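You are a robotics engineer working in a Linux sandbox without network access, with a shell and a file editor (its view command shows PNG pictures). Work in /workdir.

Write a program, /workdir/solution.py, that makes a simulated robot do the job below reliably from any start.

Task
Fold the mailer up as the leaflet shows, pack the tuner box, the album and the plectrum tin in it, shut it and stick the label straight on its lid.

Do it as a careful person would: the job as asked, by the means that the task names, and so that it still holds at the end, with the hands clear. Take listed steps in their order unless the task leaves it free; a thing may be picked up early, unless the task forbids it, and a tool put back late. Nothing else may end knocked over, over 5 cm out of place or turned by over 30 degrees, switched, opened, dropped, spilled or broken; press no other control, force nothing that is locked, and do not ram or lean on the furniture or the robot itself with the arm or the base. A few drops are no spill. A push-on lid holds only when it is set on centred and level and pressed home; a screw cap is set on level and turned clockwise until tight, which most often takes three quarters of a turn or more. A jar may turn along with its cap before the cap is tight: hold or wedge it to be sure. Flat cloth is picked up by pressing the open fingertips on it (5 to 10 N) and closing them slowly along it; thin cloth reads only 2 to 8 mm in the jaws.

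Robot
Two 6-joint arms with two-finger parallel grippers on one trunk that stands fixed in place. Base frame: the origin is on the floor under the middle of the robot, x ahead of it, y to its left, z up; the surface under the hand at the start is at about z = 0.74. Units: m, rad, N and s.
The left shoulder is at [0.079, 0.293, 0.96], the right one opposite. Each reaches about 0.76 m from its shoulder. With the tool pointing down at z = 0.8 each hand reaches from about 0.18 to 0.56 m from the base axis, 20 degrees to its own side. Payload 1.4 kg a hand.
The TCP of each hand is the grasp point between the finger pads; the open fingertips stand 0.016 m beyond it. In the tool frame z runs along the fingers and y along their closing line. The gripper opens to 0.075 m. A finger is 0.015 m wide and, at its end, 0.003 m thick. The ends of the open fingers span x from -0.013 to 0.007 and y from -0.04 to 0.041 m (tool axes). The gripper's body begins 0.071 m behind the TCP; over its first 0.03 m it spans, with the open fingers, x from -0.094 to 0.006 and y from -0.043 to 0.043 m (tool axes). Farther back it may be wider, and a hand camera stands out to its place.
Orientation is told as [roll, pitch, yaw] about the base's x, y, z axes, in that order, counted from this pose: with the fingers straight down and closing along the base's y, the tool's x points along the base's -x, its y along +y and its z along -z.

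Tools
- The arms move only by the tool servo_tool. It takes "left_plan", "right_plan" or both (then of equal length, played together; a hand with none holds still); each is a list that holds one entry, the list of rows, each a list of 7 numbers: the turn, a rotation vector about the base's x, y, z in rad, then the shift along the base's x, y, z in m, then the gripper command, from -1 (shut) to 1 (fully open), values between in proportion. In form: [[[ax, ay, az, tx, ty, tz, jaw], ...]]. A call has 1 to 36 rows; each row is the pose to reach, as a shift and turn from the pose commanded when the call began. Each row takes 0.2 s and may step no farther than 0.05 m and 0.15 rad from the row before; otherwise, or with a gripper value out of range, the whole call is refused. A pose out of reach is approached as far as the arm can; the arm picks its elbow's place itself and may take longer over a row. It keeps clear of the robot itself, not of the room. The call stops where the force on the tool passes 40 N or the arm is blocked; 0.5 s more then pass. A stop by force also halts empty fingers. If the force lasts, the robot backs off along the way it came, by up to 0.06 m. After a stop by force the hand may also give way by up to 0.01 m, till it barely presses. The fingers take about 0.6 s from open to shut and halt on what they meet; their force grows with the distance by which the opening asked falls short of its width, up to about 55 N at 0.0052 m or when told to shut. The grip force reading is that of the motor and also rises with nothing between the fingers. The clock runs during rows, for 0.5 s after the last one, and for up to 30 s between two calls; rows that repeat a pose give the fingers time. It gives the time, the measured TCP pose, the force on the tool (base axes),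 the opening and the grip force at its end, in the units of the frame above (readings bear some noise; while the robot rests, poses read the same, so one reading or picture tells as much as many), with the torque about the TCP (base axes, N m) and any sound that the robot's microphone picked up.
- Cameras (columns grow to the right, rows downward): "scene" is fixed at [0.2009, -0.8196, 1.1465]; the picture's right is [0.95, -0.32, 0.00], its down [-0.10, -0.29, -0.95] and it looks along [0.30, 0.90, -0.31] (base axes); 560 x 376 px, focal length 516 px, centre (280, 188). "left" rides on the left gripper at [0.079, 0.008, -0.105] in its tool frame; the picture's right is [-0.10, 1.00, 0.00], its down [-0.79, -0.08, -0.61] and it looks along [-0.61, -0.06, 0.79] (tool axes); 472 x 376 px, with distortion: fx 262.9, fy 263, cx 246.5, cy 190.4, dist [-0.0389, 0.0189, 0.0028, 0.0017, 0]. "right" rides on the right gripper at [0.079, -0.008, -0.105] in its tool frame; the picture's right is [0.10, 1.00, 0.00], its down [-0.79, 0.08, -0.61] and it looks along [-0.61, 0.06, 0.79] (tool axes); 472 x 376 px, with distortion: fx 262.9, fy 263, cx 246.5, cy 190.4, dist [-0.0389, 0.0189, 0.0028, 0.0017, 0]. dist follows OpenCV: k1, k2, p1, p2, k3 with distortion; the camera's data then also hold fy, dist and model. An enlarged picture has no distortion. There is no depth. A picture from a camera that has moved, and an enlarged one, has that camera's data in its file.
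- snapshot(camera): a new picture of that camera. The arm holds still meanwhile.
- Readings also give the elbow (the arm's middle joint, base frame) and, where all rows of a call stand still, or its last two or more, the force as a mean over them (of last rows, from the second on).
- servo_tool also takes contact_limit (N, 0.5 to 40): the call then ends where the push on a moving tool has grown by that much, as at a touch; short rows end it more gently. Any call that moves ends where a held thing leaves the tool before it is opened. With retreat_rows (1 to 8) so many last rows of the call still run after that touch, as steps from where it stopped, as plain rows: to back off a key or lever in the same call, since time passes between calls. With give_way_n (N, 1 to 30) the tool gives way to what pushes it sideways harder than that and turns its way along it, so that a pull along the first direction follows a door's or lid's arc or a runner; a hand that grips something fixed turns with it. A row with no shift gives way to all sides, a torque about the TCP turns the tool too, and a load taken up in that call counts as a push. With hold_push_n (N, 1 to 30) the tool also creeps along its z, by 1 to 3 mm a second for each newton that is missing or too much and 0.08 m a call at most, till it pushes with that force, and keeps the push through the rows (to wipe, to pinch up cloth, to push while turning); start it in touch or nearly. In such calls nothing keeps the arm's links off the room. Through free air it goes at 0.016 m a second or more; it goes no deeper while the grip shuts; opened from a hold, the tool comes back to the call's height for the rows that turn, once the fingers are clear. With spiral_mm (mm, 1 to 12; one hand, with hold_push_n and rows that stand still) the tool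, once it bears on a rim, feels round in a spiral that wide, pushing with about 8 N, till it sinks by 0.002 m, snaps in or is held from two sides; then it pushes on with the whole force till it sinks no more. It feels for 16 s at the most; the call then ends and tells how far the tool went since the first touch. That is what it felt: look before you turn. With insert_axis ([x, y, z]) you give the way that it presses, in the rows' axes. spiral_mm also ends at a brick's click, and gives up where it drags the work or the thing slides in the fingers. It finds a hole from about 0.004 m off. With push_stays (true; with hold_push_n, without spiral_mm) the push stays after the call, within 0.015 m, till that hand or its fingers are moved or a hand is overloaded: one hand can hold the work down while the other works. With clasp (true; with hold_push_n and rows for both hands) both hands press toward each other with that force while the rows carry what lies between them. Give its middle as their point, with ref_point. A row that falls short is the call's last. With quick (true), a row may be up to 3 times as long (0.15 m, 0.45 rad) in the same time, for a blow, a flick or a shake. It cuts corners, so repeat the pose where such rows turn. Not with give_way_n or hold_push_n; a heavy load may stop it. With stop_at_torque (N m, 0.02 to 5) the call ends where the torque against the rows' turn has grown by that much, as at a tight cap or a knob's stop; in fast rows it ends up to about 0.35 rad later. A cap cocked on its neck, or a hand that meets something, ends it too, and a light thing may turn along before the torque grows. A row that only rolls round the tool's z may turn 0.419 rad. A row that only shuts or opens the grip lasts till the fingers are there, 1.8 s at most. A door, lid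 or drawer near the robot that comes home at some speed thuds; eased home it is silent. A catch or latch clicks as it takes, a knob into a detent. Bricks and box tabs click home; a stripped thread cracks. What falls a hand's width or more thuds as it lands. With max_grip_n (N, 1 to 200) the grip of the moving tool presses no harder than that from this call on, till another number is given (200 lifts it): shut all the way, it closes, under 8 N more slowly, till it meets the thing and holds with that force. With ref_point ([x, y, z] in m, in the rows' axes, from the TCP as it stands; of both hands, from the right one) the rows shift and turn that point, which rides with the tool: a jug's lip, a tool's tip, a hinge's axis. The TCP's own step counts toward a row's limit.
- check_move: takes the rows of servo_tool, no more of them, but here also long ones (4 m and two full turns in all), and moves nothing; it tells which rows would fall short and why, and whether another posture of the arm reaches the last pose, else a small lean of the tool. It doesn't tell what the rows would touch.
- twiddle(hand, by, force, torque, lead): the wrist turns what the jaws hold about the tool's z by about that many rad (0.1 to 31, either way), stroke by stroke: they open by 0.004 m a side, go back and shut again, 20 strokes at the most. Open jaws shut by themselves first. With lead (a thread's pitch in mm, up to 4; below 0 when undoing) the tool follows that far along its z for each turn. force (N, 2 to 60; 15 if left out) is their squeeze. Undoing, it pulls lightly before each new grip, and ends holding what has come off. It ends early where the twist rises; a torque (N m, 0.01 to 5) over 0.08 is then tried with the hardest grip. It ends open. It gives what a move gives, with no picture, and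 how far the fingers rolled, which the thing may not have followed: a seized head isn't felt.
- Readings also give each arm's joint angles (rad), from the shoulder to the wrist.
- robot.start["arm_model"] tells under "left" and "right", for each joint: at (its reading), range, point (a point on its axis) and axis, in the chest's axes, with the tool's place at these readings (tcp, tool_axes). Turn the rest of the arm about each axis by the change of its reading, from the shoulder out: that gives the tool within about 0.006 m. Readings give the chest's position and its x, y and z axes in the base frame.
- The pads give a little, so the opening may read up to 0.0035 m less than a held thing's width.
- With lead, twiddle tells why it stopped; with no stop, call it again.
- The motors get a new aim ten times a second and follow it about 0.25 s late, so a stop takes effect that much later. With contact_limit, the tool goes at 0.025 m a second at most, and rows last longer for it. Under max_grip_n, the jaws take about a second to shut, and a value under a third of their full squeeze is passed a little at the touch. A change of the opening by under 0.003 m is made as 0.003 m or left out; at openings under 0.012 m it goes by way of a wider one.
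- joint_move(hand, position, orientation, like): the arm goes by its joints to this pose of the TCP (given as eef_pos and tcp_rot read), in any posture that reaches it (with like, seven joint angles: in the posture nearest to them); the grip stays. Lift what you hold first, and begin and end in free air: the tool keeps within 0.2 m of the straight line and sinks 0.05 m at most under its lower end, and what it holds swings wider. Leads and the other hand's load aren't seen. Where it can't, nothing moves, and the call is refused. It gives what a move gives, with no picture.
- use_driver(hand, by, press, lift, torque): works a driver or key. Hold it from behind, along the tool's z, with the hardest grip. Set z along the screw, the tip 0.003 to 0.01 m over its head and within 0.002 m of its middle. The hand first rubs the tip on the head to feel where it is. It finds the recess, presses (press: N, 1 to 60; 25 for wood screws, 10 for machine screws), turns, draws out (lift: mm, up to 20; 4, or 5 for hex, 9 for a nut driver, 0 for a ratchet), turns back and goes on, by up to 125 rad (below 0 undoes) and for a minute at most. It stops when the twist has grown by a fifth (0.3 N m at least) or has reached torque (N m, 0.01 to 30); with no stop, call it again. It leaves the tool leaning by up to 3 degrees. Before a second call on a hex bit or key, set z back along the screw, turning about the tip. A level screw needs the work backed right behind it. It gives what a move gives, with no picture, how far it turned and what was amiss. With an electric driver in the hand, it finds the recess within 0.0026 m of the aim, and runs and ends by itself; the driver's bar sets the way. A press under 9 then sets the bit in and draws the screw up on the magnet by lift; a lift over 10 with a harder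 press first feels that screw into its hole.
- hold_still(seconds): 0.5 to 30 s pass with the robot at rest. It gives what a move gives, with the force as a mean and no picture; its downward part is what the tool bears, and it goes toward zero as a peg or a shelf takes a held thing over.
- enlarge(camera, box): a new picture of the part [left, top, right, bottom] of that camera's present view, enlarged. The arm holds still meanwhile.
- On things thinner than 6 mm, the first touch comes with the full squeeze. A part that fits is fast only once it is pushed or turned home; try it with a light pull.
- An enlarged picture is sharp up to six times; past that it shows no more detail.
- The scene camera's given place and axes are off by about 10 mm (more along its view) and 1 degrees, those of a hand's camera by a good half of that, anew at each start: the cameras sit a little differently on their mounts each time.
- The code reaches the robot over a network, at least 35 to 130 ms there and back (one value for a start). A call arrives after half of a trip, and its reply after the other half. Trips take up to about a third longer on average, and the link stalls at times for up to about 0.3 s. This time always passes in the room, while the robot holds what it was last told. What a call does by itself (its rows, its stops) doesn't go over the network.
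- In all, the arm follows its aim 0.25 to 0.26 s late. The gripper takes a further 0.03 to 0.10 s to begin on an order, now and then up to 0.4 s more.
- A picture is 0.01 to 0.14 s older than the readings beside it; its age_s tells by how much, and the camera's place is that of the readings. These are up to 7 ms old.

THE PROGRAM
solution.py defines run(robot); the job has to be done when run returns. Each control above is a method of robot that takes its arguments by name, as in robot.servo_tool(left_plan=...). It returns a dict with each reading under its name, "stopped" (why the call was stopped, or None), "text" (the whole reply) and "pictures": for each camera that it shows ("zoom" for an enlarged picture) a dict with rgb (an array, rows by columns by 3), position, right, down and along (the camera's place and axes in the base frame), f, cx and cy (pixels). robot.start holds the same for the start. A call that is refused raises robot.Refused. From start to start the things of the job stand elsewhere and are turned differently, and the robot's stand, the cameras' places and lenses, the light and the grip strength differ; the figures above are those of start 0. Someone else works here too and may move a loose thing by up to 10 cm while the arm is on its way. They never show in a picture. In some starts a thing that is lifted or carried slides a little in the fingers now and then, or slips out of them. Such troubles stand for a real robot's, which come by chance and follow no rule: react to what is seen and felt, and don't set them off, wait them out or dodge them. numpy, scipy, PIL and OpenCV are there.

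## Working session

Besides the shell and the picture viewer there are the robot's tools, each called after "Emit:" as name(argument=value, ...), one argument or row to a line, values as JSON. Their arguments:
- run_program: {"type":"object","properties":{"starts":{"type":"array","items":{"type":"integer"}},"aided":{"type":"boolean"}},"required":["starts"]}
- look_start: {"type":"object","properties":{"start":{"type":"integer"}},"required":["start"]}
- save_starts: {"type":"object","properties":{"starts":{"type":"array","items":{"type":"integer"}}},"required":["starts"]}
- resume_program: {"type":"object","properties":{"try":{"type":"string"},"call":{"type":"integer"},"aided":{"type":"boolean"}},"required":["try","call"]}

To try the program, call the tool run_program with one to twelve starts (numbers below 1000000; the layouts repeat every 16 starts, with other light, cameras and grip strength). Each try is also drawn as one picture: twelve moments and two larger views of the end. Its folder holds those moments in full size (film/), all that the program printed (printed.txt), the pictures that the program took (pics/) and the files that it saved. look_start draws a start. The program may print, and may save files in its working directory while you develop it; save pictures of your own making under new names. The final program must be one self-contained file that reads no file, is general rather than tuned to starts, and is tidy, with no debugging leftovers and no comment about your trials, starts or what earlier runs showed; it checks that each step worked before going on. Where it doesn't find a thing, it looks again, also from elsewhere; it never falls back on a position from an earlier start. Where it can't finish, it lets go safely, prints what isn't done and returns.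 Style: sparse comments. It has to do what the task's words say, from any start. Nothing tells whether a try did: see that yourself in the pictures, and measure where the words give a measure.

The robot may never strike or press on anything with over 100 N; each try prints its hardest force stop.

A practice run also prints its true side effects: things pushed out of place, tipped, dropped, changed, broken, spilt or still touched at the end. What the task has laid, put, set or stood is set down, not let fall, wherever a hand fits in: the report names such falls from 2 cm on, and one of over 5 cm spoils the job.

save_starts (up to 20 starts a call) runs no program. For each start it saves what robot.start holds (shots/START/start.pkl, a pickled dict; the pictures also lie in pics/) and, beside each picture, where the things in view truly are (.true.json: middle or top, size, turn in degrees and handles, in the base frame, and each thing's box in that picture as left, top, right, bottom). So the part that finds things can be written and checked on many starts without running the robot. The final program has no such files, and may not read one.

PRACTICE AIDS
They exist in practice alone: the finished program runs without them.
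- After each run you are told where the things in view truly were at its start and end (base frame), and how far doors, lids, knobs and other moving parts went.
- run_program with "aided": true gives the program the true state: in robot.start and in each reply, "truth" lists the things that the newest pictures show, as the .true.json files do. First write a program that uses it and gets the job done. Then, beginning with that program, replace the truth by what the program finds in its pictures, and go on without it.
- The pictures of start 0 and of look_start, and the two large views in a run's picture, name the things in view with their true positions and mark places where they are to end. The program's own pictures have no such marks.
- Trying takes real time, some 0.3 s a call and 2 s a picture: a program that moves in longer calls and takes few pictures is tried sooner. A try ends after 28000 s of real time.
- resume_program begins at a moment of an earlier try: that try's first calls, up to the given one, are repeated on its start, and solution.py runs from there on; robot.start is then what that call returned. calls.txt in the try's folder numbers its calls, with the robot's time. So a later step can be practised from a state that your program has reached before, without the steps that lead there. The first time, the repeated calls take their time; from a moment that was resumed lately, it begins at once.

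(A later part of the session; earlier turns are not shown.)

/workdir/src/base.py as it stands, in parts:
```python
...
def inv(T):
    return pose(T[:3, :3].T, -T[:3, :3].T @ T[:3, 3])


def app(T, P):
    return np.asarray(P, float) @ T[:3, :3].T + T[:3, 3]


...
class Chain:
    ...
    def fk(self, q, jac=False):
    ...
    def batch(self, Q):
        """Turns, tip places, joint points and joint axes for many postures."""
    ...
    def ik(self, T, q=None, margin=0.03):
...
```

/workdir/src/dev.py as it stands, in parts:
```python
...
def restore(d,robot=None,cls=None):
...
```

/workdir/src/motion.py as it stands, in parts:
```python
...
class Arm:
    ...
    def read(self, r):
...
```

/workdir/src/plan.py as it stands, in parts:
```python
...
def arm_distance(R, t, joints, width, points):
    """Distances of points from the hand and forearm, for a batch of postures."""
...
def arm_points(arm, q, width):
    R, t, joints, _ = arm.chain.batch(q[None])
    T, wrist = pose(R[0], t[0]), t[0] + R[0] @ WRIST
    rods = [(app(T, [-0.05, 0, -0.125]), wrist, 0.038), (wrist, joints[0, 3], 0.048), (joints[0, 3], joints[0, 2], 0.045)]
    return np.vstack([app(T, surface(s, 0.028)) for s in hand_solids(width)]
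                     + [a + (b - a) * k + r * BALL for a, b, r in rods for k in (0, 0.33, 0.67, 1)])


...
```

View /workdir/pics/m.png

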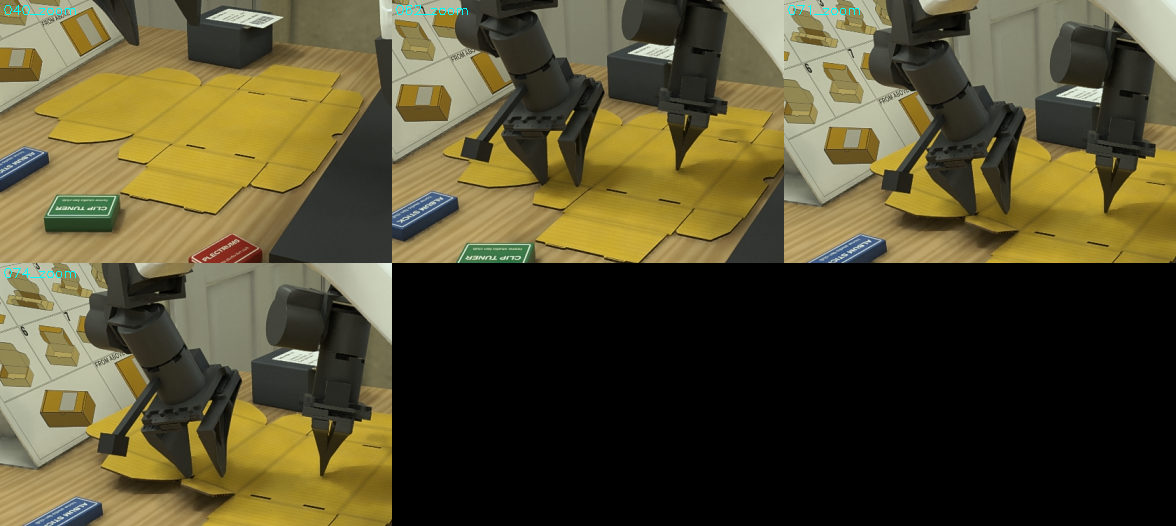

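```bash
cd /workdir && sed -n '14,32p' runs/026_start3/trace.txt | cut -c1-190; cat > t.py <<'E'
exec(open('lib.py').read())
for f in ('0049','0056'):
    b=restore(pickle.load(open(f'runs/026_start3/shot{f}.pkl','rb'))['state']); L,R=b.left,b.right
    qs={a:a.chain.ik(a.cmd,a.q)[0] for a in (L,R)}
    for tag,q in (('cmd',qs),('motor',{a:a.q_motor for a in (L,R)})):
        P=arm_points(R,q[R],0); d=arm_distance(*L.chain.batch(q[L][None])[:3],0.045,P)[0]
        print(f,tag,d.min(),app(inv(R.chain.fk(q[R])),P[d.argmin()]),app(inv(L.chain.fk(q[L])),P[d.argmin()]))
E
python3 t.py
```

```text
46 l goal [110.2 112.1  -2.1] at [108.9 111.8  -1.6] cmd [114.3 102.5 -10.8] push [0. 0. 0.] F [0.1 1.6 5.2] w 0.045 q [ 21.9  53.6  78.5  46.   67.3 -64. ] {}
47 l goal [115.6 111.9   4.8] at [115.6 111.9   4.8] cmd [120.3 105.3   6.6] push [0. 0. 0.] F [-0.7 -1.5  0.8] w 0.045 q [ 21.7  51.7  80.4  43.4  67.7 -64. ] {}
47 r goal [-9.5 24.2 10.5] at [-9.5 24.2 10.5] cmd [ 3.3 33.2 10.3] push [0. 0. 0.] F [-2.1 -1.   8.5] w 0.0 q [ 49.4  36.8 107.8  18.8  79.9 -60.4] {}
48 l goal [115.6 111.9   4.8] at [104.1 111.    0.5] cmd [ 55.3 113.5  -2.4] push [-7.5 -0.4 -2. ] F [ 6.6 -0.   3.1] w 0.0454 q [ 22.1  52.2  80.7  44.7  67.1 -63.6] {}
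48 r goal [-9.5 24.2 10.5] at [-9.2 22.5  8.2] cmd [ -9.2 -12.2 -34.8] push [  5.6   0.3 -20. ] F [-3.9  0.3 17.3] w 0.0 q [ 49.2  37.  107.9  18.6  80.1 -60.4] {}
50 l goal [105.3 111.8   6.6] at [103.2 111.9   2.7] cmd [46.1 90.2 11.8] push [-7.5 -2.5  1.8] F [ 5.1  4.9 -0.5] w 0.0457 q [ 22.   53.9  76.9  49.   67.  -63.7] {'bear_l': 1.4, 'back': 2.
50 r goal [-9.5 24.2 10.5] at [-8.8 21.8  8. ] cmd [ -5.4   1.8 -31.3] push [  5.7   1.9 -20. ] F [-5.8 -2.6 20.3] w 0.0 q [ 49.2  37.1 107.9  18.6  80.3 -60.4] {'bear_l': 1.4, 'back': 2.0}
51 l goal [105.1 111.8  11.4] at [102.4 111.1   8. ] cmd [49.4 94.8 20.3] push [-7.8 -2.5  2.6] F [ 5.8  4.  -0.7] w 0.0457 q [ 21.7  54.2  75.3  51.5  65.8 -64.5] {'bear_l': 7.4, 'back': 5.
51 r goal [-9.5 24.2 10.5] at [-8.9 21.9  8. ] cmd [ -3.7   2.2 -30.8] push [  5.9   1.9 -20. ] F [-6.2 -2.  19.9] w 0.0 q [ 49.3  37.  108.   18.5  80.4 -60.3] {'bear_l': 7.4, 'back': 5.2}
52 l goal [103.9 111.7  19.4] at [101.6 110.4  16.6] cmd [44.4 94.4 32.1] push [-8.4 -2.5  2.9] F [ 4.7  4.5 -1.8] w 0.0457 q [ 21.   54.6  72.9  54.8  63.9 -64.9] {'bear_l': 19.8, 'back': 9
52 r goal [-9.5 24.2 10.5] at [-9.  21.7  8. ] cmd [ -0.1   3.  -29.6] push [  6.3   1.9 -20. ] F [-6.8 -0.4 20.2] w 0.0 q [ 49.2  37.  108.   18.5  80.3 -60.4] {'bear_l': 19.8, 'back': 9.7}
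53 l goal [101.8 111.1  17.2] at [101.8 111.1  17.2] cmd [111.2 103.2  25. ] push [0. 0. 0.] F [ 6.1  3.6 -1.7] w 0.0457 q [ 20.8  54.6  72.8  55.   63.5 -65.2] {'bear_l': 22.4, 'back': 9.7}
53 r goal [-9.1 21.6  8. ] at [-9.1 21.6  8. ] cmd [ 2.1 31.6  7.4] push [0. 0. 0.] F [-6.6 -1.5 20.5] w 0.0 q [ 49.2  37.  108.1  18.5  80.3 -60.4] {'bear_l': 22.4, 'back': 9.7}
54 l goal [103.3 111.   18.2] at [103.3 111.   18.2] cmd [111.2 103.2  25. ] push [0. 0. 0.] F [ 6.   3.3 -1.8] w 0.0457 q [ 20.7  54.5  72.7  55.   63.4 -65.5] {'bear_l': 22.6, 'back': 9.7}
54 r goal [-9.1 21.5  7.9] at [-9.1 21.5  7.9] cmd [ 2.2 31.5  7.4] push [0. 0. 0.] F [-6.5 -1.4 19.7] w 0.0 q [ 49.2  37.  108.1  18.5  80.3 -60.4] {'bear_l': 22.6, 'back': 9.7}
55 l goal [103.5 110.7  18.9] at [103.5 110.7  18.9] cmd [111.2 103.2  25.1] push [0. 0. 0.] F [ 6.9  3.4 -0.4] w 0.0457 q [ 20.7  54.5  72.5  55.2  63.2 -65.7] {'bear_l': 22.8, 'back': 9.7}
55 r goal [-9.  21.6  8. ] at [-9.  21.6  8. ] cmd [ 2.3 31.6  7.4] push [0. 0. 0.] F [-5.  -1.4 20. ] w 0.0 q [ 49.3  37.  108.   18.6  80.4 -60.4] {'bear_l': 22.8, 'back': 9.7}
57 l goal [ 96.2 108.   18.3] at [ 96.2 108.   18.3] cmd [111.2 103.1  25.3] push [0. 0. 0.] F [ 7.7  3.  -1. ] w 0.0457 q [ 21.3  54.5  72.9  55.9  63.1 -65.1] {'bear_l': 23.0, 'back': 9.7}
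57 r goal [-5.3 22.8  9.9] at [-5.3 22.8  9.9] cmd [ 2.  31.7  7.3] push [0. 0. 0.] F [-4.8 -0.5 21.2] w 0.0 q [ 49.1  36.9 107.8  18.2  80.7 -60.4] {'bear_l': 23.0, 'back': 9.7}
0049 cmd 0.049462340125485116 [-0.1  -0.05 -0.08] [-0.05 -0.08 -0.03]
0049 motor 0.05372637332382826 [-0.02 -0.05 -0.11] [-0.11 -0.1  -0.07]
0056 cmd 0.06752004912937495 [-0.02 -0.05 -0.11] [-0.1  -0.1  -0.04]
0056 motor 0.06751941464615416 [-0.02 -0.05 -0.11] [-0.1  -0.1  -0.04]
```

```bash
cd /workdir && ls && wc -l src/*.py
```

```text
__pycache__
exp
last.sh
lib.py
mk.sh
mont.py
pics
runs
shots
solution.py
src
srcs
start0
t.py
top.py
top2.py
   89 src/base.py
   93 src/dev.py
  170 src/job.py
  200 src/motion.py
  199 src/plan.py
  267 src/vision.py
  152 src/world.py
 1170 total
```

```bash
cd /workdir && cat src/base.py src/motion.py
```

```text
import numpy as np
import cv2
from scipy.spatial.transform import Rotation as Rot
from scipy.optimize import least_squares

X, Y, Z = np.eye(3)
DOWN = np.diag([-1.0, 1.0, -1.0])
D = np.pi / 180


def rv(v):
    return cv2.Rodrigues(np.asarray(v, float))[0]


def logr(R):
    return Rot.from_matrix(R).as_rotvec()


def unit(v):
    v = np.asarray(v, float)
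    return v / np.linalg.norm(v)


def pose(R, p):
    T = np.eye(4)
    T[:3, :3], T[:3, 3] = R, p
    return T


def inv(T):
    return pose(T[:3, :3].T, -T[:3, :3].T @ T[:3, 3])


def app(T, P):
    return np.asarray(P, float) @ T[:3, :3].T + T[:3, 3]


def turn(axis, point, angle):
    R = rv(np.asarray(axis, float) * angle)
    return pose(R, np.asarray(point, float) - R @ point)


class Chain:
    """Forward and inverse kinematics of one arm."""

    def __init__(self, model, chest):
        self.idx = [i for i, a in enumerate(model["axis"]) if np.linalg.norm(a) > 0.5]
        self.axis = [unit(model["axis"][i]) for i in self.idx]
        self.point = [np.array(model["point"][i]) + chest for i in self.idx]
        self.q0 = np.array(model["at"])[self.idx]
        self.lo, self.hi = np.array(model["range"])[self.idx].T
        U, _, V = np.linalg.svd(np.array(model["tool_axes"]).T)
        self.T0 = pose(U @ V, np.array(model["tcp"]) + chest)

    def fk(self, q, jac=False):
        T, axes, points = np.eye(4), [], []
        for a, p, d in zip(self.axis, self.point, q - self.q0):
            axes.append(T[:3, :3] @ a)
            points.append(app(T, p))
            T = T @ turn(a, p, d)
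        T = T @ self.T0
        if not jac:
            return T
        axes, points = np.array(axes), np.array(points)
        return T, np.vstack([np.cross(axes, T[:3, 3] - points).T, axes.T]), points

    def batch(self, Q):
        """Turns, tip places, joint points and joint axes for many postures."""
        R, t, points, axes = np.eye(3)[None], np.zeros((len(Q), 3)), [], []
        for a, p, d in zip(self.axis, self.point, (Q - self.q0).T[..., None, None]):
            K = np.array([[0, -a[2], a[1]], [a[2], 0, -a[0]], [-a[1], a[0], 0]])
            points.append(R @ p + t)
            R = R @ (np.eye(3) + np.sin(d) * K + (1 - np.cos(d)) * (K @ K))
            axes.append(R @ a)
            t = points[-1] - R @ p
        return R @ self.T0[:3, :3], R @ self.T0[:3, 3] + t, np.stack(points, 1), np.stack(axes, 1)

    def ik(self, T, q=None, margin=0.03):
        q = (self.q0 if q is None else q).copy()
        w = np.array([1, 1, 1, 0.2, 0.2, 0.2])
        for _ in range(60):
            F, J, _ = self.fk(q, True)
            e = w * np.r_[T[:3, 3] - F[:3, 3], logr(T[:3, :3] @ F[:3, :3].T)]
            if np.linalg.norm(e) < 2e-5:
                break
            J = J * w[:, None]
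            dq = np.linalg.solve(J.T @ J + (1e-5 + 0.02 * np.linalg.norm(e)) * np.eye(6), J.T @ e)
            q = np.clip(q + dq / max(1, np.abs(dq).max() / 0.4), self.lo + margin, self.hi - margin)
        return q, np.linalg.norm(e)


SIDES = ("left", "right")
LAG = np.array([0.006, 0.028, 0.019, 0.025, 0.021, 0.020])  # rad a joint trails by friction
KP = np.array([80.0, 80.0, 80.0, 10.0, 10.0, 10.0])  # N m / rad
SAG = np.array([0, 0, 0.14, 0.33, 0.06, 0]) * D  # rad / N m
FLEX = np.array([0.12, 0.1, 0.08, 0.25, 0.4, 0]) * D  # rad / N m under a push
LASH = np.array([0.13, 0.1, 0.06, 0.1, 0.12, 0.25]) * D
TIP = 0.016
NO_PUSH = np.zeros(3)


def tool(z, x, p):
    """Fingertip pose at p with the fingers along z and the camera's side toward x."""
    z = unit(z)
    x = unit(np.asarray(x, float) - z * np.dot(x, z))
    return pose(np.c_[x, np.cross(z, x), z], p)


def shift(T, d):
    return pose(T[:3, :3], T[:3, 3] + d)


def blend(A, B, t):
    w = logr(B[:3, :3] @ A[:3, :3].T)
    return pose(rv(w * t) @ A[:3, :3], A[:3, 3] + t * (B[:3, 3] - A[:3, 3]))


def gap(A, B):
    return np.linalg.norm(A[:3, 3] - B[:3, 3]), np.linalg.norm(logr(A[:3, :3] @ B[:3, :3].T))


TO_TIP = pose(np.eye(3), [0, 0, TIP])


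class Arm:
    """One arm. Poses are those of the fingertips; at and goal are true ones, cmd is the motors' own."""

    def __init__(self, name, start):
        self.name = name
        self.side = 1 if name == "left" else -1
        self.chain = Chain(start["arm_model"][name], np.array(start["chest position"]))
        self.chain.T0 = self.chain.T0 @ TO_TIP
        self.zero = np.zeros(6)  # joint zero errors
        self.mount = np.zeros(6)  # camera mount error
        self.lead = np.zeros(6)  # how far each joint's friction is taken up, -1 to 1
        self.push = NO_PUSH
        self.read(start)
        self.opening = self.width
        self.rebase()

    def bend(self, q, lead):
        """What sag and backlash add to the joint readings."""
        T, J, p = self.chain.fk(q, True)
        masses = [(1.0, (p[2] + p[3]) / 2, 3), (0.5, p[4], 4), (0.4, p[5], 5), (0.7, app(T, [-0.04, 0, -0.12]), 6)]
        load = [sum(m * 9.8 * np.cross(c - p[j], -Z) @ J[3:, j] for m, c, k in masses if k > j) for j in range(6)]
        return SAG * load - LASH * np.clip(lead, -1, 1) - FLEX * (J[:3].T @ self.push)

    def read(self, r):
        R = Rot.from_euler("xyz", r[self.name + "_tcp_rot"]).as_matrix() @ DOWN
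        self.reported = pose(R, r[self.name + "_eef_pos"]) @ TO_TIP
        q = np.array(r[self.name + "_joint angles"])[self.chain.idx]
        self.q_motor = self.chain.ik(self.reported, q, 0)[0]
        self.q = self.q_motor + self.zero + self.bend(self.q_motor, self.lead)
        self.at = self.chain.fk(self.q)
        self.force = np.array(r[self.name + "_ft_force"])
        self.width = r[self.name + "_width"]

    def rebase(self):
        self.cmd, self.goal, self.q_goal = self.reported, self.at, self.q
        self.lead, self.push = np.zeros(6), NO_PUSH

    def rest(self, keep_turn=True):
        """Takes the place where the tips have met something as the goal."""
        self.goal = pose((self.goal if keep_turn else self.at)[:3, :3], self.at[:3, 3])
        self.q_goal, self.lead = self.chain.ik(self.goal, self.q)[0], np.zeros(6)

    def command(self, T, push):
        """The command that brings the tips to T, allowing for friction and for the push wanted."""
        q, _ = self.chain.ik(T, self.q_goal)
        self.lead = np.clip(self.lead + (q - self.q_goal) / 0.003, -1, 1)
        self.goal, self.q_goal, self.push = T, q, push
        return self.aim()

    def aim(self):
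        J = self.chain.fk(self.q_goal, True)[1]
        q = self.q_goal - self.zero - self.bend(self.q_goal, self.lead) + LAG * self.lead + J[:3].T @ self.push / KP
        return self.chain.fk(np.clip(q, self.chain.lo + 0.015, self.chain.hi - 0.015))

    def correction(self):
        e = np.clip(self.q_goal - self.q, -0.03, 0.03)
        ahead = self.lead * LAG
        new = np.where(e * ahead > 0, ahead + e, np.sign(e) * LAG * 0.8)
        self.lead = np.where(np.abs(e) > [0.0012, 0.002, 0.002, 0.004, 0.004, 0.008], new, ahead) / LAG
        return self.aim()

    def solids(self, q=None, width=None):
        """Convex pieces that make up the hand, then those of the arm."""
        T, _, p = self.chain.fk(self.q if q is None else q, True)
        hand = [app(T, s) for s in hand_solids(self.width if width is None else width)]
        links = [(p[0] - 0.03 * Z, p[1], 0.05), (p[1], p[2], 0.045), (p[2], p[3], 0.045), (p[3], p[4], 0.042), (p[4], p[5], 0.04)]
        return hand, [np.vstack([a + r * BALL, b + r * BALL]) for a, b, r in links]


def slab(x0, x1, y0, y1, z):
    return [(x, y, z) for x in (x0, x1) for y in (y0, y1)]


BALL = np.array([unit(np.subtract(p, 1)) for p in np.ndindex(3, 3, 3) if p != (1, 1, 1)])
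FINGER = [(0, -0.006, 0.003), (-0.027, -0.031, 0.008), (-0.051, -0.052, 0.018), (-0.067, -0.094, 0.026), (-0.085, -0.094, 0.029)]


def hand_solids(width):
    out = []
    for s in (-1, 1):
        cuts = [slab(x, 0.006, s * width / 2, s * (width / 2 + t), z) for z, x, t in FINGER]
        out += [a + b for a, b in zip(cuts, cuts[1:])]
    half = max(0.046, width / 2 + 0.03)
    out.append(slab(-0.098, 0.006, -half, half, -0.085) + slab(-0.098, 0.006, -0.046, 0.046, -0.11))
    out.append(slab(-0.095, -0.014, -0.03, 0.03, -0.11) + slab(-0.075, -0.014, -0.03, 0.03, -0.17))
    out.append(slab(-0.02, 0.11, -0.02, 0.02, -0.115) + slab(-0.02, 0.11, -0.02, 0.02, -0.15))
    return [np.array(s) for s in out]


class Way:
    """A waypoint: pose, jaw opening and push on the surroundings; None keeps the last."""

    def __init__(self, T=None, opening=None, push=None, speed=0.03):
        self.T, self.opening, self.push, self.speed = T, opening, push, speed


class Body:
    """Both arms, moved by waypoints."""

    def __init__(self, robot):
        self.robot = robot
        self.arms = {h: Arm(h, robot.start) for h in SIDES}
        self.left, self.right = self.arms["left"], self.arms["right"]
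        self.reply = robot.start

    def send(self, rows, **options):
        count = len(next(iter(rows.values())))
        for a in range(0, count, 36):
            plans = {}
            for h, part in rows.items():
                arm, part = self.arms[h], part[a:a + 36]
                C = arm.cmd @ inv(TO_TIP)
                plans[h + "_plan"] = [[
                    [*map(float, logr(T[:3, :3] @ C[:3, :3].T)), *map(float, (T @ inv(TO_TIP) - C)[:3, 3]),
                     float(np.clip(w / 0.0375 - 1, -1, 1))] for T, w in part]]
                arm.cmd = part[-1][0]
            self.reply = self.robot.servo_tool(**plans, **options)
            for arm in self.arms.values():
                arm.read(self.reply)
            if self.reply["stopped"] or "out of reach" in self.reply["text"]:
                for h in rows:
                    self.arms[h].rebase()
                return False
        return True

    def play(self, rows, **options):
        """Sends commands, with rows put in where a step would be too long."""
        last = {h: self.arms[h].cmd for h in rows}
        out = {h: [] for h in rows}
        for i in range(len(next(iter(rows.values())))):
            steps = [gap(last[h] @ inv(TO_TIP), rows[h][i][0] @ inv(TO_TIP)) for h in rows]
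            n = int(max(max(d / 0.047, a / 0.14) for d, a in steps)) + 1
            for h in rows:
                T, w = rows[h][i]
                out[h] += [(blend(last[h], T, (k + 1) / n), w) for k in range(n)]
                last[h] = T
        return self.send(out, **options)

    def move(self, ways, hold=0, **options):
        """ways maps arms to waypoints; the arms' n-th waypoints are reached together."""
        ways = {a: w if isinstance(w, list) else [w] for a, w in ways.items()}
        rows = {a.name: [] for a in ways}
        for i in range(max(map(len, ways.values()))):
            legs, n = {}, 1
            for a, ws in ways.items():
                w = ws[i] if i < len(ws) else Way()
                T = a.goal if w.T is None else w.T
                push = a.push if w.push is None else np.asarray(w.push, float)
                d, ang = gap(a.goal, T)
                n = max(n, int(np.ceil(max(d / w.speed, ang / 0.12, np.linalg.norm(push - a.push) / 3) - 1e-6)))
                a.opening = a.opening if w.opening is None else w.opening
                legs[a] = (a.goal, T, a.push, push)
            for a, (A, B, f, g) in legs.items():
                for t in np.arange(1, n + 1) / n:
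                    rows[a.name].append((a.command(blend(A, B, t), f + t * (g - f)), a.opening))
        for h in rows:
            rows[h] += rows[h][-1:] * hold
        return self.play(rows, **options)

    def settle(self, *arms, tol=0.0012, tries=3):
        for _ in range(tries):
            off = [a for a in arms if gap(a.at, a.goal)[0] > tol]
            if not off:
                break
            self.play({a.name: [(a.correction(), a.opening)] for a in off})
```

```bash
cd /workdir && cat src/vision.py src/world.py
```

```text
THICK = 0.003
MID = THICK / 2
TABLE = 0.74


def mirrored(half):
    return half + [(u, -v) for u, v in half[::-1]]


def blank_panels():
    """name: (parent, hinge point, hinge axis, outline) of the flat blank, in mm; u runs to the lid, v left."""
    P = {
        "floor": (None, (0, 0), (1, 0), mirrored([(-66.5, 108), (66.5, 108)])),
        "front": ("floor", (-66.5, 0), (0, 1), mirrored([(-119, 3), (-123, 9), (-129, 10.5), (-129, 105), (-66.5, 105)])),
        "back": ("floor", (66.5, 0), (0, -1), mirrored([(66.5, 105), (129.5, 105)])),
        "lid": ("back", (129.5, 0), (0, -1), mirrored([(129.5, 97), (259, 97)])),
        "tuck": ("lid", (259, 0), (0, -1), mirrored([(259, 92), (301, 91.5), (308.5, 89.5), (314, 84), (316, 77)])),
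    }
    ear = [(68.5, 105), (68.5, 160), (71, 165), (76, 167), (107, 167), (125.5, 144), (127.5, 105)]
    wing = [(132.5, 97), (137, 112), (149, 127), (165, 140), (185, 150), (233, 150), (251, 97)]
    for s, n in ((1, "l"), (-1, "r")):
        def side(points, k=1):
            return [(k * u, s * v) for u, v in points]
        P["outer_" + n] = ("floor", (0, 108 * s), (s, 0), side([(-66.5, 108), (-66.5, 171.2), (66.5, 171.2), (66.5, 108)]))
        P["top_" + n] = ("outer_" + n, (0, 171.2 * s), (s, 0), side([(-63, 171.2), (-63, 178), (63, 178), (63, 171.2)]))
        P["inner_" + n] = ("top_" + n, (0, 178 * s), (s, 0), side([(-62, 178), (-60.5, 240), (60.5, 240), (62, 178)]))
        P["fear_" + n] = ("front", (-98, 105 * s), (s, 0), side(ear, -1))
        P["bear_" + n] = ("back", (98, 105 * s), (s, 0), side(ear))
        P["wing_" + n] = ("lid", (193, 97 * s), (s, 0), side(wing))
    return {n: (p, np.array([*h, MID * 1000]) / 1000, unit([*a, 0]), np.array(o) / 1000) for n, (p, h, a, o) in P.items()}


PANELS = blank_panels()
SLOTS = [np.array([(a * 19.3, b * 99.5), (a * 47.7, b * 99.5), (a * 47.7, b * 104), (a * 19.3, b * 104)]) / 1000
         for a in (-1, 1) for b in (-1, 1)]


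def panel_poses(angles):
    out = {}
    for n, (parent, point, axis, _) in PANELS.items():
        out[n] = np.eye(4) if parent is None else out[parent] @ turn(axis, point, angles.get(n, 0.0))
    return out


def inside(poly, pts):
    a, b = poly[:, None], np.roll(poly, -1, 0)[:, None]
    x, y = pts[None, :, 0], pts[None, :, 1]
    cross = (a[..., 1] > y) != (b[..., 1] > y)
    at = a[..., 0] + (y - a[..., 1]) * (b[..., 0] - a[..., 0]) / (b[..., 1] - a[..., 1] + 1e-12)
    return (cross & (x < at)).sum(0) % 2 == 1


def cut_edges(step=0.005):
    """Points along the cut edges: panel, place, direction along the edge, direction away from the card."""
    rows = []
    loops = [(n, p[3], 1) for n, p in PANELS.items()] + [("floor", s, -1) for s in SLOTS]
    for n, poly, sense in loops:
        for a, b in zip(poly, np.roll(poly, -1, 0)):
            t = unit(b - a)
            out = np.array([t[1], -t[0]])
            out = out * sense * (-1 if inside(poly, ((a + b) / 2 + 1e-4 * out)[None])[0] else 1)
            k = max(1, round(np.linalg.norm(b - a) / step))
            pts = a + (b - a) * ((np.arange(k) + 0.5) / k)[:, None]
            if sense > 0:
                pts = pts[~np.any([inside(p[3], pts + 0.0006 * out) for p in PANELS.values()], 0)]
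            rows += [(n, [*p, MID], [*t, 0], [*out, 0]) for p in pts]
    return [np.array(c) for c in zip(*rows)]


EDGE_PANEL, EDGE_AT, EDGE_ALONG, EDGE_OUT = cut_edges()


class View:
    """A picture with its camera; T is the camera's pose as the robot reports it."""

    def __init__(self, pic):
        self.rgb = np.asarray(pic["rgb"])
        U, _, V = np.linalg.svd(np.array([pic["right"], pic["down"], pic["along"]]).T)
        self.T = pose(U @ V, pic["position"])
        self.f = np.array([pic["f"], pic.get("fy", pic["f"])])
        self.c = np.array([pic["cx"], pic["cy"]]) - 0.5
        self.dist = np.array(pic.get("dist", [0.0] * 5), float)
        self.size = np.array(self.rgb.shape[1::-1])
        im = cv2.GaussianBlur(self.rgb.astype(np.float32), (0, 0), 0.6)
        self.im = im
        self.yellow = np.minimum(im[..., 0], im[..., 1] * 1.25) - 1.6 * im[..., 2]
        self.blocked = np.zeros(self.rgb.shape[:2], np.uint8)

    def project(self, Q):
        """Pixels of points given in the camera's frame."""
        p = Q[..., :2] / np.maximum(Q[..., 2:], 1e-3)
        x, y = p[..., 0], p[..., 1]
        k1, k2, p1, p2, _ = self.dist
        r = np.minimum(x * x + y * y, 2.5)
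        g = 1 + k1 * r + k2 * r * r
        p = np.stack([x * g + 2 * p1 * x * y + p2 * (r + 2 * x * x), y * g + p1 * (r + 2 * y * y) + 2 * p2 * x * y], -1)
        return p * self.f + self.c

    def rays(self, px):
        K = np.array([[self.f[0], 0, self.c[0]], [0, self.f[1], self.c[1]], [0, 0, 1]])
        p = cv2.undistortPoints(np.asarray(px, float).reshape(-1, 1, 2), K, self.dist).reshape(-1, 2)
        return np.c_[p, np.ones(len(p))]

    def sample(self, im, px):
        px = np.asarray(px, np.float32)
        grid = px if px.ndim == 3 else px[None]
        out = cv2.remap(im, grid[..., 0], grid[..., 1], cv2.INTER_LINEAR, borderMode=cv2.BORDER_REPLICATE)
        return out if px.ndim == 3 else out[0]

    def free(self, px, margin=3):
        ok = np.all((px > margin) & (px < self.size - 1 - margin), -1)
        return ok & (self.sample(self.blocked, np.clip(px, -9, 999)) == 0)


def visible_edges(view, C, angles):
    """Edge points of the faces turned to a camera, for C = the mailer's pose in that camera's frame."""
    poses = {n: C @ T for n, T in panel_poses(angles).items()}
    at = EDGE_AT.copy()
    Q, keep = np.zeros_like(at), np.ones(len(at), bool)
    along, out = np.zeros_like(at), np.zeros_like(at)
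    for n, T in poses.items():
        m = EDGE_PANEL == n
        eye = inv(T)[:3, 3]
        at[m, 2] += MID * np.sign(eye[2] - MID)
        Q[m], along[m], out[m] = app(T, at[m]), EDGE_ALONG[m] @ T[:3, :3].T, EDGE_OUT[m] @ T[:3, :3].T
        keep[m] = abs(eye[2] - MID) > 0.12 * np.linalg.norm(Q[m], axis=1)
    px = view.project(Q)
    keep &= (Q[:, 2] > 0.03) & view.free(px)
    for n, T in poses.items():
        eye, q = inv(T)[:3, 3], app(inv(T), Q)
        t = (MID - eye[2]) / (q[:, 2] - eye[2] + 1e-12)
        hit = (t > 0) & ((1 - t) * np.linalg.norm(Q, axis=1) > 0.002) & (EDGE_PANEL != n)
        keep &= ~(hit & inside(PANELS[n][3], (eye + t[:, None] * (q - eye))[:, :2]))
    t = view.project(Q + 1e-4 * along) - px
    normal = np.c_[t[:, 1], -t[:, 0]] / (np.linalg.norm(t, axis=1)[:, None] + 1e-12)
    normal *= np.sign(np.sum(normal * (view.project(Q + 1e-4 * out) - px), 1))[:, None]
    return EDGE_PANEL[keep], at[keep], px[keep], normal[keep]


def find_steps(view, px, normal, reach):
    """Along each normal, the nearest clear step from card to something else."""
    s = np.arange(-reach - 2, reach + 2.01, 0.5)
    line = px[:, None] + s[None, :, None] * normal[:, None]
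    y = view.sample(view.yellow, line)
    drop = (y[:, :-4] - y[:, 4:]) / (np.maximum(y[:, :-4], 0) + 25) * (y[:, :-4] > 12)
    slope = (y[:, :-4] - y[:, 4:]) * (drop > 0.2) * view.free(line[:, 2:-2], 1)
    s = s[2:-2]
    k = np.clip(np.argmax(slope * np.exp(-0.5 * (s / (0.6 * reach)) ** 2), 1), 1, len(s) - 2)
    i = np.arange(len(px))
    for _ in range(3):
        k = np.clip(k + (slope[i, k + 1] > slope[i, k]) - (slope[i, k - 1] > slope[i, k]), 1, len(s) - 2)
    a, b, c = slope[i, k - 1], slope[i, k], slope[i, k + 1]
    sub = np.clip(0.25 * (c - a) / np.maximum(2 * b - a - c, 1e-6), -0.5, 0.5)
    return px + (s[k] + sub)[:, None] * normal, b > 0


def nudge(T, x):
    return T @ pose(rv(x[3:6]), x[:3])


def place_edges(names, at, angles):
    poses, P = panel_poses(angles), np.zeros_like(at)
    for n in set(names):
        P[names == n] = app(poses[n], at[names == n])
    return P


def fit_view(view, C0, angles, reaches=(24, 14, 8, 5, 3), sigma=(0.02, 0.08)):
    """The mailer's pose in one camera's frame, its covariance and the share of edges found."""
    x, scale = np.zeros(6), np.repeat(sigma, 3)
    for reach in reaches:
        names, at, px, normal = visible_edges(view, nudge(C0, x), angles)
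        if len(px) < 30:
            return C0, np.diag(scale ** 2), 0.0
        seen, ok = find_steps(view, px, normal, reach)
        P, seen, normal = place_edges(names[ok], at[ok], angles), seen[ok], normal[ok]

        def res(x):
            return np.r_[np.sum((view.project(app(nudge(C0, x), P)) - seen) * normal, 1), x / scale]
        r = least_squares(res, x, loss="cauchy", f_scale=reach / 5, x_scale=scale, max_nfev=15)
        x = r.x
    return nudge(C0, x), 4 * np.linalg.inv(r.jac.T @ r.jac + np.diag(scale ** -2.0)), np.sum(np.abs(r.fun[:-6]) < 1) / len(px)


def card_mask(view):
    r, g, b = np.moveaxis(view.im, 2, 0)
    warm = (r > 60) & (r > 0.9 * g) & (g > 0.55 * r) & (b < 0.8 * g) & (view.blocked == 0)
    if warm.sum() < 500:
        return warm, warm
    ratio = np.clip(b / (g + 1), 0, 1)
    cut = cv2.threshold((ratio[warm] * 255).astype(np.uint8), 0, 1, cv2.THRESH_OTSU)[0] / 255
    card = warm & (ratio < np.clip(cut, 0.3, 0.52))
    return card, warm & ~card


def find_blank(view, step=0.004):
    """Coarse pose of the flat blank on the table, by matching its shape against the yellow."""
    x, y = np.meshgrid(np.arange(-0.1, 1.05, step), np.arange(-0.7, 0.6, step), indexing="ij")
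    Q = app(inv(view.T), np.stack([x, y, 0 * x + TABLE + THICK], -1))
    px = view.project(Q)
    card, table = card_mask(view)
    seen = view.free(px) & (Q[..., 2] > 0.05) & (np.linalg.norm(Q[..., :2], axis=-1) < 1.3 * Q[..., 2])
    votes = (view.sample(card.astype(np.float32) - table, px) * seen).astype(np.float32)
    n, best = int(0.34 / step), (-np.inf, None)
    for yaw in np.arange(-60, 61, 3) * D:
        R, shape = rv(Z * yaw), np.zeros((2 * n + 1, 2 * n + 1), np.float32)
        for p in PANELS.values():
            cv2.fillPoly(shape, [np.round(((p[3] @ R[:2, :2].T)[:, ::-1] / step + n) * 16).astype(np.int32)], 1, shift=4)
        score = cv2.matchTemplate(votes, shape, cv2.TM_CCORR)
        i, j = np.unravel_index(score.argmax(), score.shape)
        if score[i, j] > best[0]:
            best = score[i, j], pose(R, [x[i + n, 0], y[0, j + n], TABLE])
    return best[1]


FINGER_OUTLINE = np.array([[5.6, 18.5, -54], [5.3, 7.8, -27.7], [5, 3.3, -0.6], [5, 0.5, 0], [-7.3, 0.5, 0], [-32.7, 1.2, -30]]) / 1000


def finger_edges(view, camera, width, reach):
    """The fingers' silhouettes: model points, where they are seen and the normals there."""
    P, along = [], []
    for s in (-1, 1):
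        W = (FINGER_OUTLINE + [0, width / 2, 0]) * [1, s, 1]
        for a, b, n in zip(W, W[1:], (10, 12, 2, 4, 14)):
            P.append(a + (b - a) * ((np.arange(n) + 0.5) / n)[:, None])
            along.append(np.tile(unit(b - a) * s, (n, 1)))
    P, along, C = np.vstack(P), np.vstack(along), inv(camera)
    px = view.project(app(C, P))
    t = view.project(app(C, P + 1e-4 * along)) - px
    normal = np.c_[-t[:, 1], t[:, 0]] / np.linalg.norm(t, axis=1)[:, None]
    s = np.arange(-reach - 1.5, reach + 1.51, 0.5)
    y = view.sample(view.im.mean(2), px[:, None] + s[None, :, None] * normal[:, None])
    slope = y[:, 4:] - y[:, :-4]
    slope, s = slope * (slope > 0.25 * y[:, 4:]), s[2:-2]
    i, k = np.arange(len(px)), np.clip(slope.argmax(1), 1, len(s) - 2)
    a, b, c = slope[i, k - 1], slope[i, k], slope[i, k + 1]
    sub = np.clip(0.25 * (c - a) / np.maximum(2 * b - a - c, 1e-6), -0.5, 0.5)
    return P[b > 8], (px + (s[k] + sub)[:, None] * normal)[b > 8], normal[b > 8]


MOUNT_SIGMA = np.array([0.0035, 0.0035, 0.006, 0.007, 0.007, 0.007])


def fit_mount(views):
    """The hand camera's mount error, from where the open fingers appear in its pictures."""
    x = np.zeros(6)
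    for reach in (16, 10, 5, 3, 2):
        found = [(v, *finger_edges(v, nudge(v.on_hand, x), v.width, reach)) for v in views]

        def res(x):
            e = [np.sum((v.project(app(inv(nudge(v.on_hand, x)), P)) - seen) * n, 1) for v, P, seen, n in found]
            return np.r_[np.concatenate(e) * 2 / np.sqrt(len(views)), x / MOUNT_SIGMA]
        x = least_squares(res, x, loss="cauchy", f_scale=reach / 2.5, x_scale=MOUNT_SIGMA).x
    return x


def block(view, solids, grow=4):
    """Marks the pixels that these convex pieces hide."""
    mask = np.zeros_like(view.blocked)
    for S in solids:
        Q = app(inv(view.T), S)
        Q = Q[Q[:, 2] > 0.02]
        if len(Q) > 2:
            cv2.fillConvexPoly(mask, cv2.convexHull(np.clip(view.project(Q), -3000, 3000).astype(np.int32)), 1)
    view.blocked |= cv2.dilate(mask, np.ones((2 * grow + 1,) * 2, np.uint8))


class Failed(Exception):
    """A step could not be done."""


STAND = np.array(slab(-0.12, 0.15, -0.42, 0.42, 0.835) + slab(-0.12, 0.15, -0.42, 0.42, 0.895))


class World(Body):
    """The robot with its cameras and what it knows of the mailer."""

    def __init__(self, robot):
        super().__init__(robot)
        self.M = None  # the mailer's floor on the table
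        self.angles = {}
        self.scene_fix = np.zeros(6)
        self.scene = None

    def picture(self, camera, box=None):
        r = self.robot.snapshot(camera=camera) if box is None else self.robot.enlarge(camera=camera, box=box)
        view = View(next(iter(r["pictures"].values())))
        view.arm = self.arms.get(camera)
        view.nominal = view.T
        if view.arm:
            view.on_hand, view.width = inv(view.arm.reported) @ view.T, view.arm.width
            view.q = view.arm.q - view.arm.zero
        self.place_view(view)
        return view

    def place_view(self, view):
        arm = view.arm
        view.T = arm.chain.fk(view.q + arm.zero) @ nudge(view.on_hand, arm.mount) if arm else nudge(view.nominal, self.scene_fix)
        view.blocked[:] = 0
        for a in self.arms.values():
            hand, links = a.solids()
            block(view, hand[:-2] if a is arm else hand + links, 5)
        if not arm:
            block(view, [STAND])

    def scene_zoom(self, points, margin=0.02):
        """An enlarged scene picture that takes in these points."""
        full = self.scene
        Q = app(inv(nudge(full.nominal, self.scene_fix)), np.array(points))
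        px = full.project(Q)
        half = np.ptp(px, axis=0) / 2 + margin / Q[:, 2].mean() * full.f[0]
        half = min(max(np.max(half / full.size), 0.085), 0.5) * full.size
        mid = np.clip((px.max(0) + px.min(0)) / 2, half, full.size - half)
        if half[0] > 0.45 * full.size[0]:
            return self.picture("scene")
        return self.picture("scene", [int(v) for v in (*(mid - half), *(mid + half))])

    def corners(self, names=PANELS):
        poses = panel_poses(self.angles)
        return np.vstack([app(self.M @ poses[n], np.c_[PANELS[n][3], np.full(len(PANELS[n][3]), MID)]) for n in names])

    def calibrate(self, sights):
        """Joint zero errors of both arms and the blank's place, from hand pictures of the flat blank."""
        M0 = self.M

        def unpack(x):
            return nudge(M0, [x[0], x[1], x[2], 0, 0, x[3]]), {self.left: x[4:10], self.right: x[10:16]}

        weights = []
        for view, C, cov in sights:
            tip = app(inv(C) @ inv(view.on_hand), [0, 0, -0.1])
            G = np.block([[np.eye(3), np.cross(np.eye(3), tip)], [np.zeros((3, 3)), np.eye(3)]])
            noise = G @ np.diag([0.0008] * 3 + [0.003] * 3) ** 2 @ G.T
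            weights.append(np.linalg.cholesky(np.linalg.inv(cov + noise)).T)
        scale = np.r_[0.05, 0.05, 0.001, 0.2, [0.025] * 12, [0.004] * 6]

        def mount(arm, x):
            turned = x[16:19] if arm is self.left else x[19:22]
            m = arm.mount + np.r_[0, 0, 0, turned]
            m[:3] -= np.cross(turned, [0, 0, 0.13])
            return m

        def res(x):
            M, zero = unpack(x)
            e = []
            for (view, C, _), W in zip(sights, weights):
                T = view.arm.chain.fk(view.q + zero[view.arm]) @ nudge(view.on_hand, mount(view.arm, x))
                E = inv(C) @ inv(T) @ M
                e.append(W @ np.r_[E[:3, 3], logr(E[:3, :3])])
            return np.r_[np.concatenate(e), x / scale]
        r = least_squares(res, np.zeros(22), loss="soft_l1", x_scale=scale)
        self.M, zero = unpack(r.x)
        return zero, {a: mount(a, r.x) for a in zero}, np.median(np.abs(r.fun[:-22]))

    def survey(self):
        """Finds the blank and calibrates the arms and cameras on it."""
        L, R = self.left, self.right
        self.scene = self.picture("scene")
        self.move({a: Way(self.home(a), 0.075) for a in (L, R)})
        sights, views = [], {L: [], R: []}
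        for a in (R, L):
            self.move({a: Way(tool([-0.25, -0.25 * a.side, -1], [-1, 0.35 * a.side, 0], [0.35, 0.04 * a.side, 0.93]))})
            views[a].append(self.picture(a.name))
            view = views[a][0]
            a.mount = fit_mount(views[a])
            self.place_view(view)
            C, cov, share = fit_view(view, inv(view.T) @ find_blank(view), {})
            if share > 0.4:
                sights.append((view, C, cov))
            self.move({a: Way(self.home(a))})
        if not sights:
            raise Failed("the blank was not found")
        M = sights[0][0].T @ sights[0][1]
        self.M = pose(rv(Z * np.arctan2(M[1, 0], M[0, 0])), [*M[:2, 3], TABLE])
        for a in (R, L):
            s = a.side
            for z, x, p in (([0.1, -0.2, -1], [-1, 0.1, 0], [0.03, 0.10, 0.10]), ([0.3, -0.3, -1], [-0.1, 1, 0], [0.0, -0.03, 0.10]),
                            ([0.5, -0.6, -1], [0.4, 1, 0], [0.1, 0.02, 0.13]), ([0, -0.7, -1], [-1, 0.2, 0], [0.06, 0.03, 0.10]),
                            ([-0.1, 0.1, -1], [-0.5, -1, 0], [0.0, 0.16, 0.11])):
                flip = [1, s, 1]
                place = app(self.M, np.multiply(p, flip))
                place[:2] = max(place[0], 0.33), s * max(s * place[1], -0.05)
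                T = tool(np.multiply(z, flip), np.multiply(x, flip), place)
                if a.chain.ik(T, margin=0.08)[1] > 1e-3:
                    continue
                self.move({a: Way(T)})
                view = self.picture(a.name)
                views[a].append(view)
                C, cov, share = fit_view(view, inv(view.T) @ self.M, {})
                if share < 0.5:
                    C, cov, share = fit_view(view, inv(view.T) @ find_blank(view), {})
                if share > 0.45:
                    sights.append((view, C, cov))
            self.move({a: Way(self.home(a))})
            a.mount = fit_mount(views[a])
        self.sights = sights
        zero, mount, self.misfit = self.calibrate(sights)
        for a in (L, R):
            a.zero, a.mount = zero[a], mount[a]
            a.read(self.reply)
            a.rest()
        self.calibrate_scene()
        self.shares = len(sights)

    def calibrate_scene(self):
        view = self.scene_zoom(self.corners(), 0.04)
        best = (0, None)
        for C0 in (inv(view.T) @ self.M, inv(view.T) @ find_blank(view)):
            C, _, share = fit_view(view, C0, {}, sigma=(0.03, 0.03))
            best = max(best, (share, C), key=lambda b: b[0])
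        self.scene_share = best[0]
        if best[0] > 0.3:
            E = inv(view.nominal) @ self.M @ inv(best[1])
            self.scene_fix = np.r_[E[:3, 3], logr(E[:3, :3])]

    def home(self, a):
        return tool([0, 0, -1], [-1, 0.3 * a.side, 0], [0.33, 0.27 * a.side, 0.95])
```

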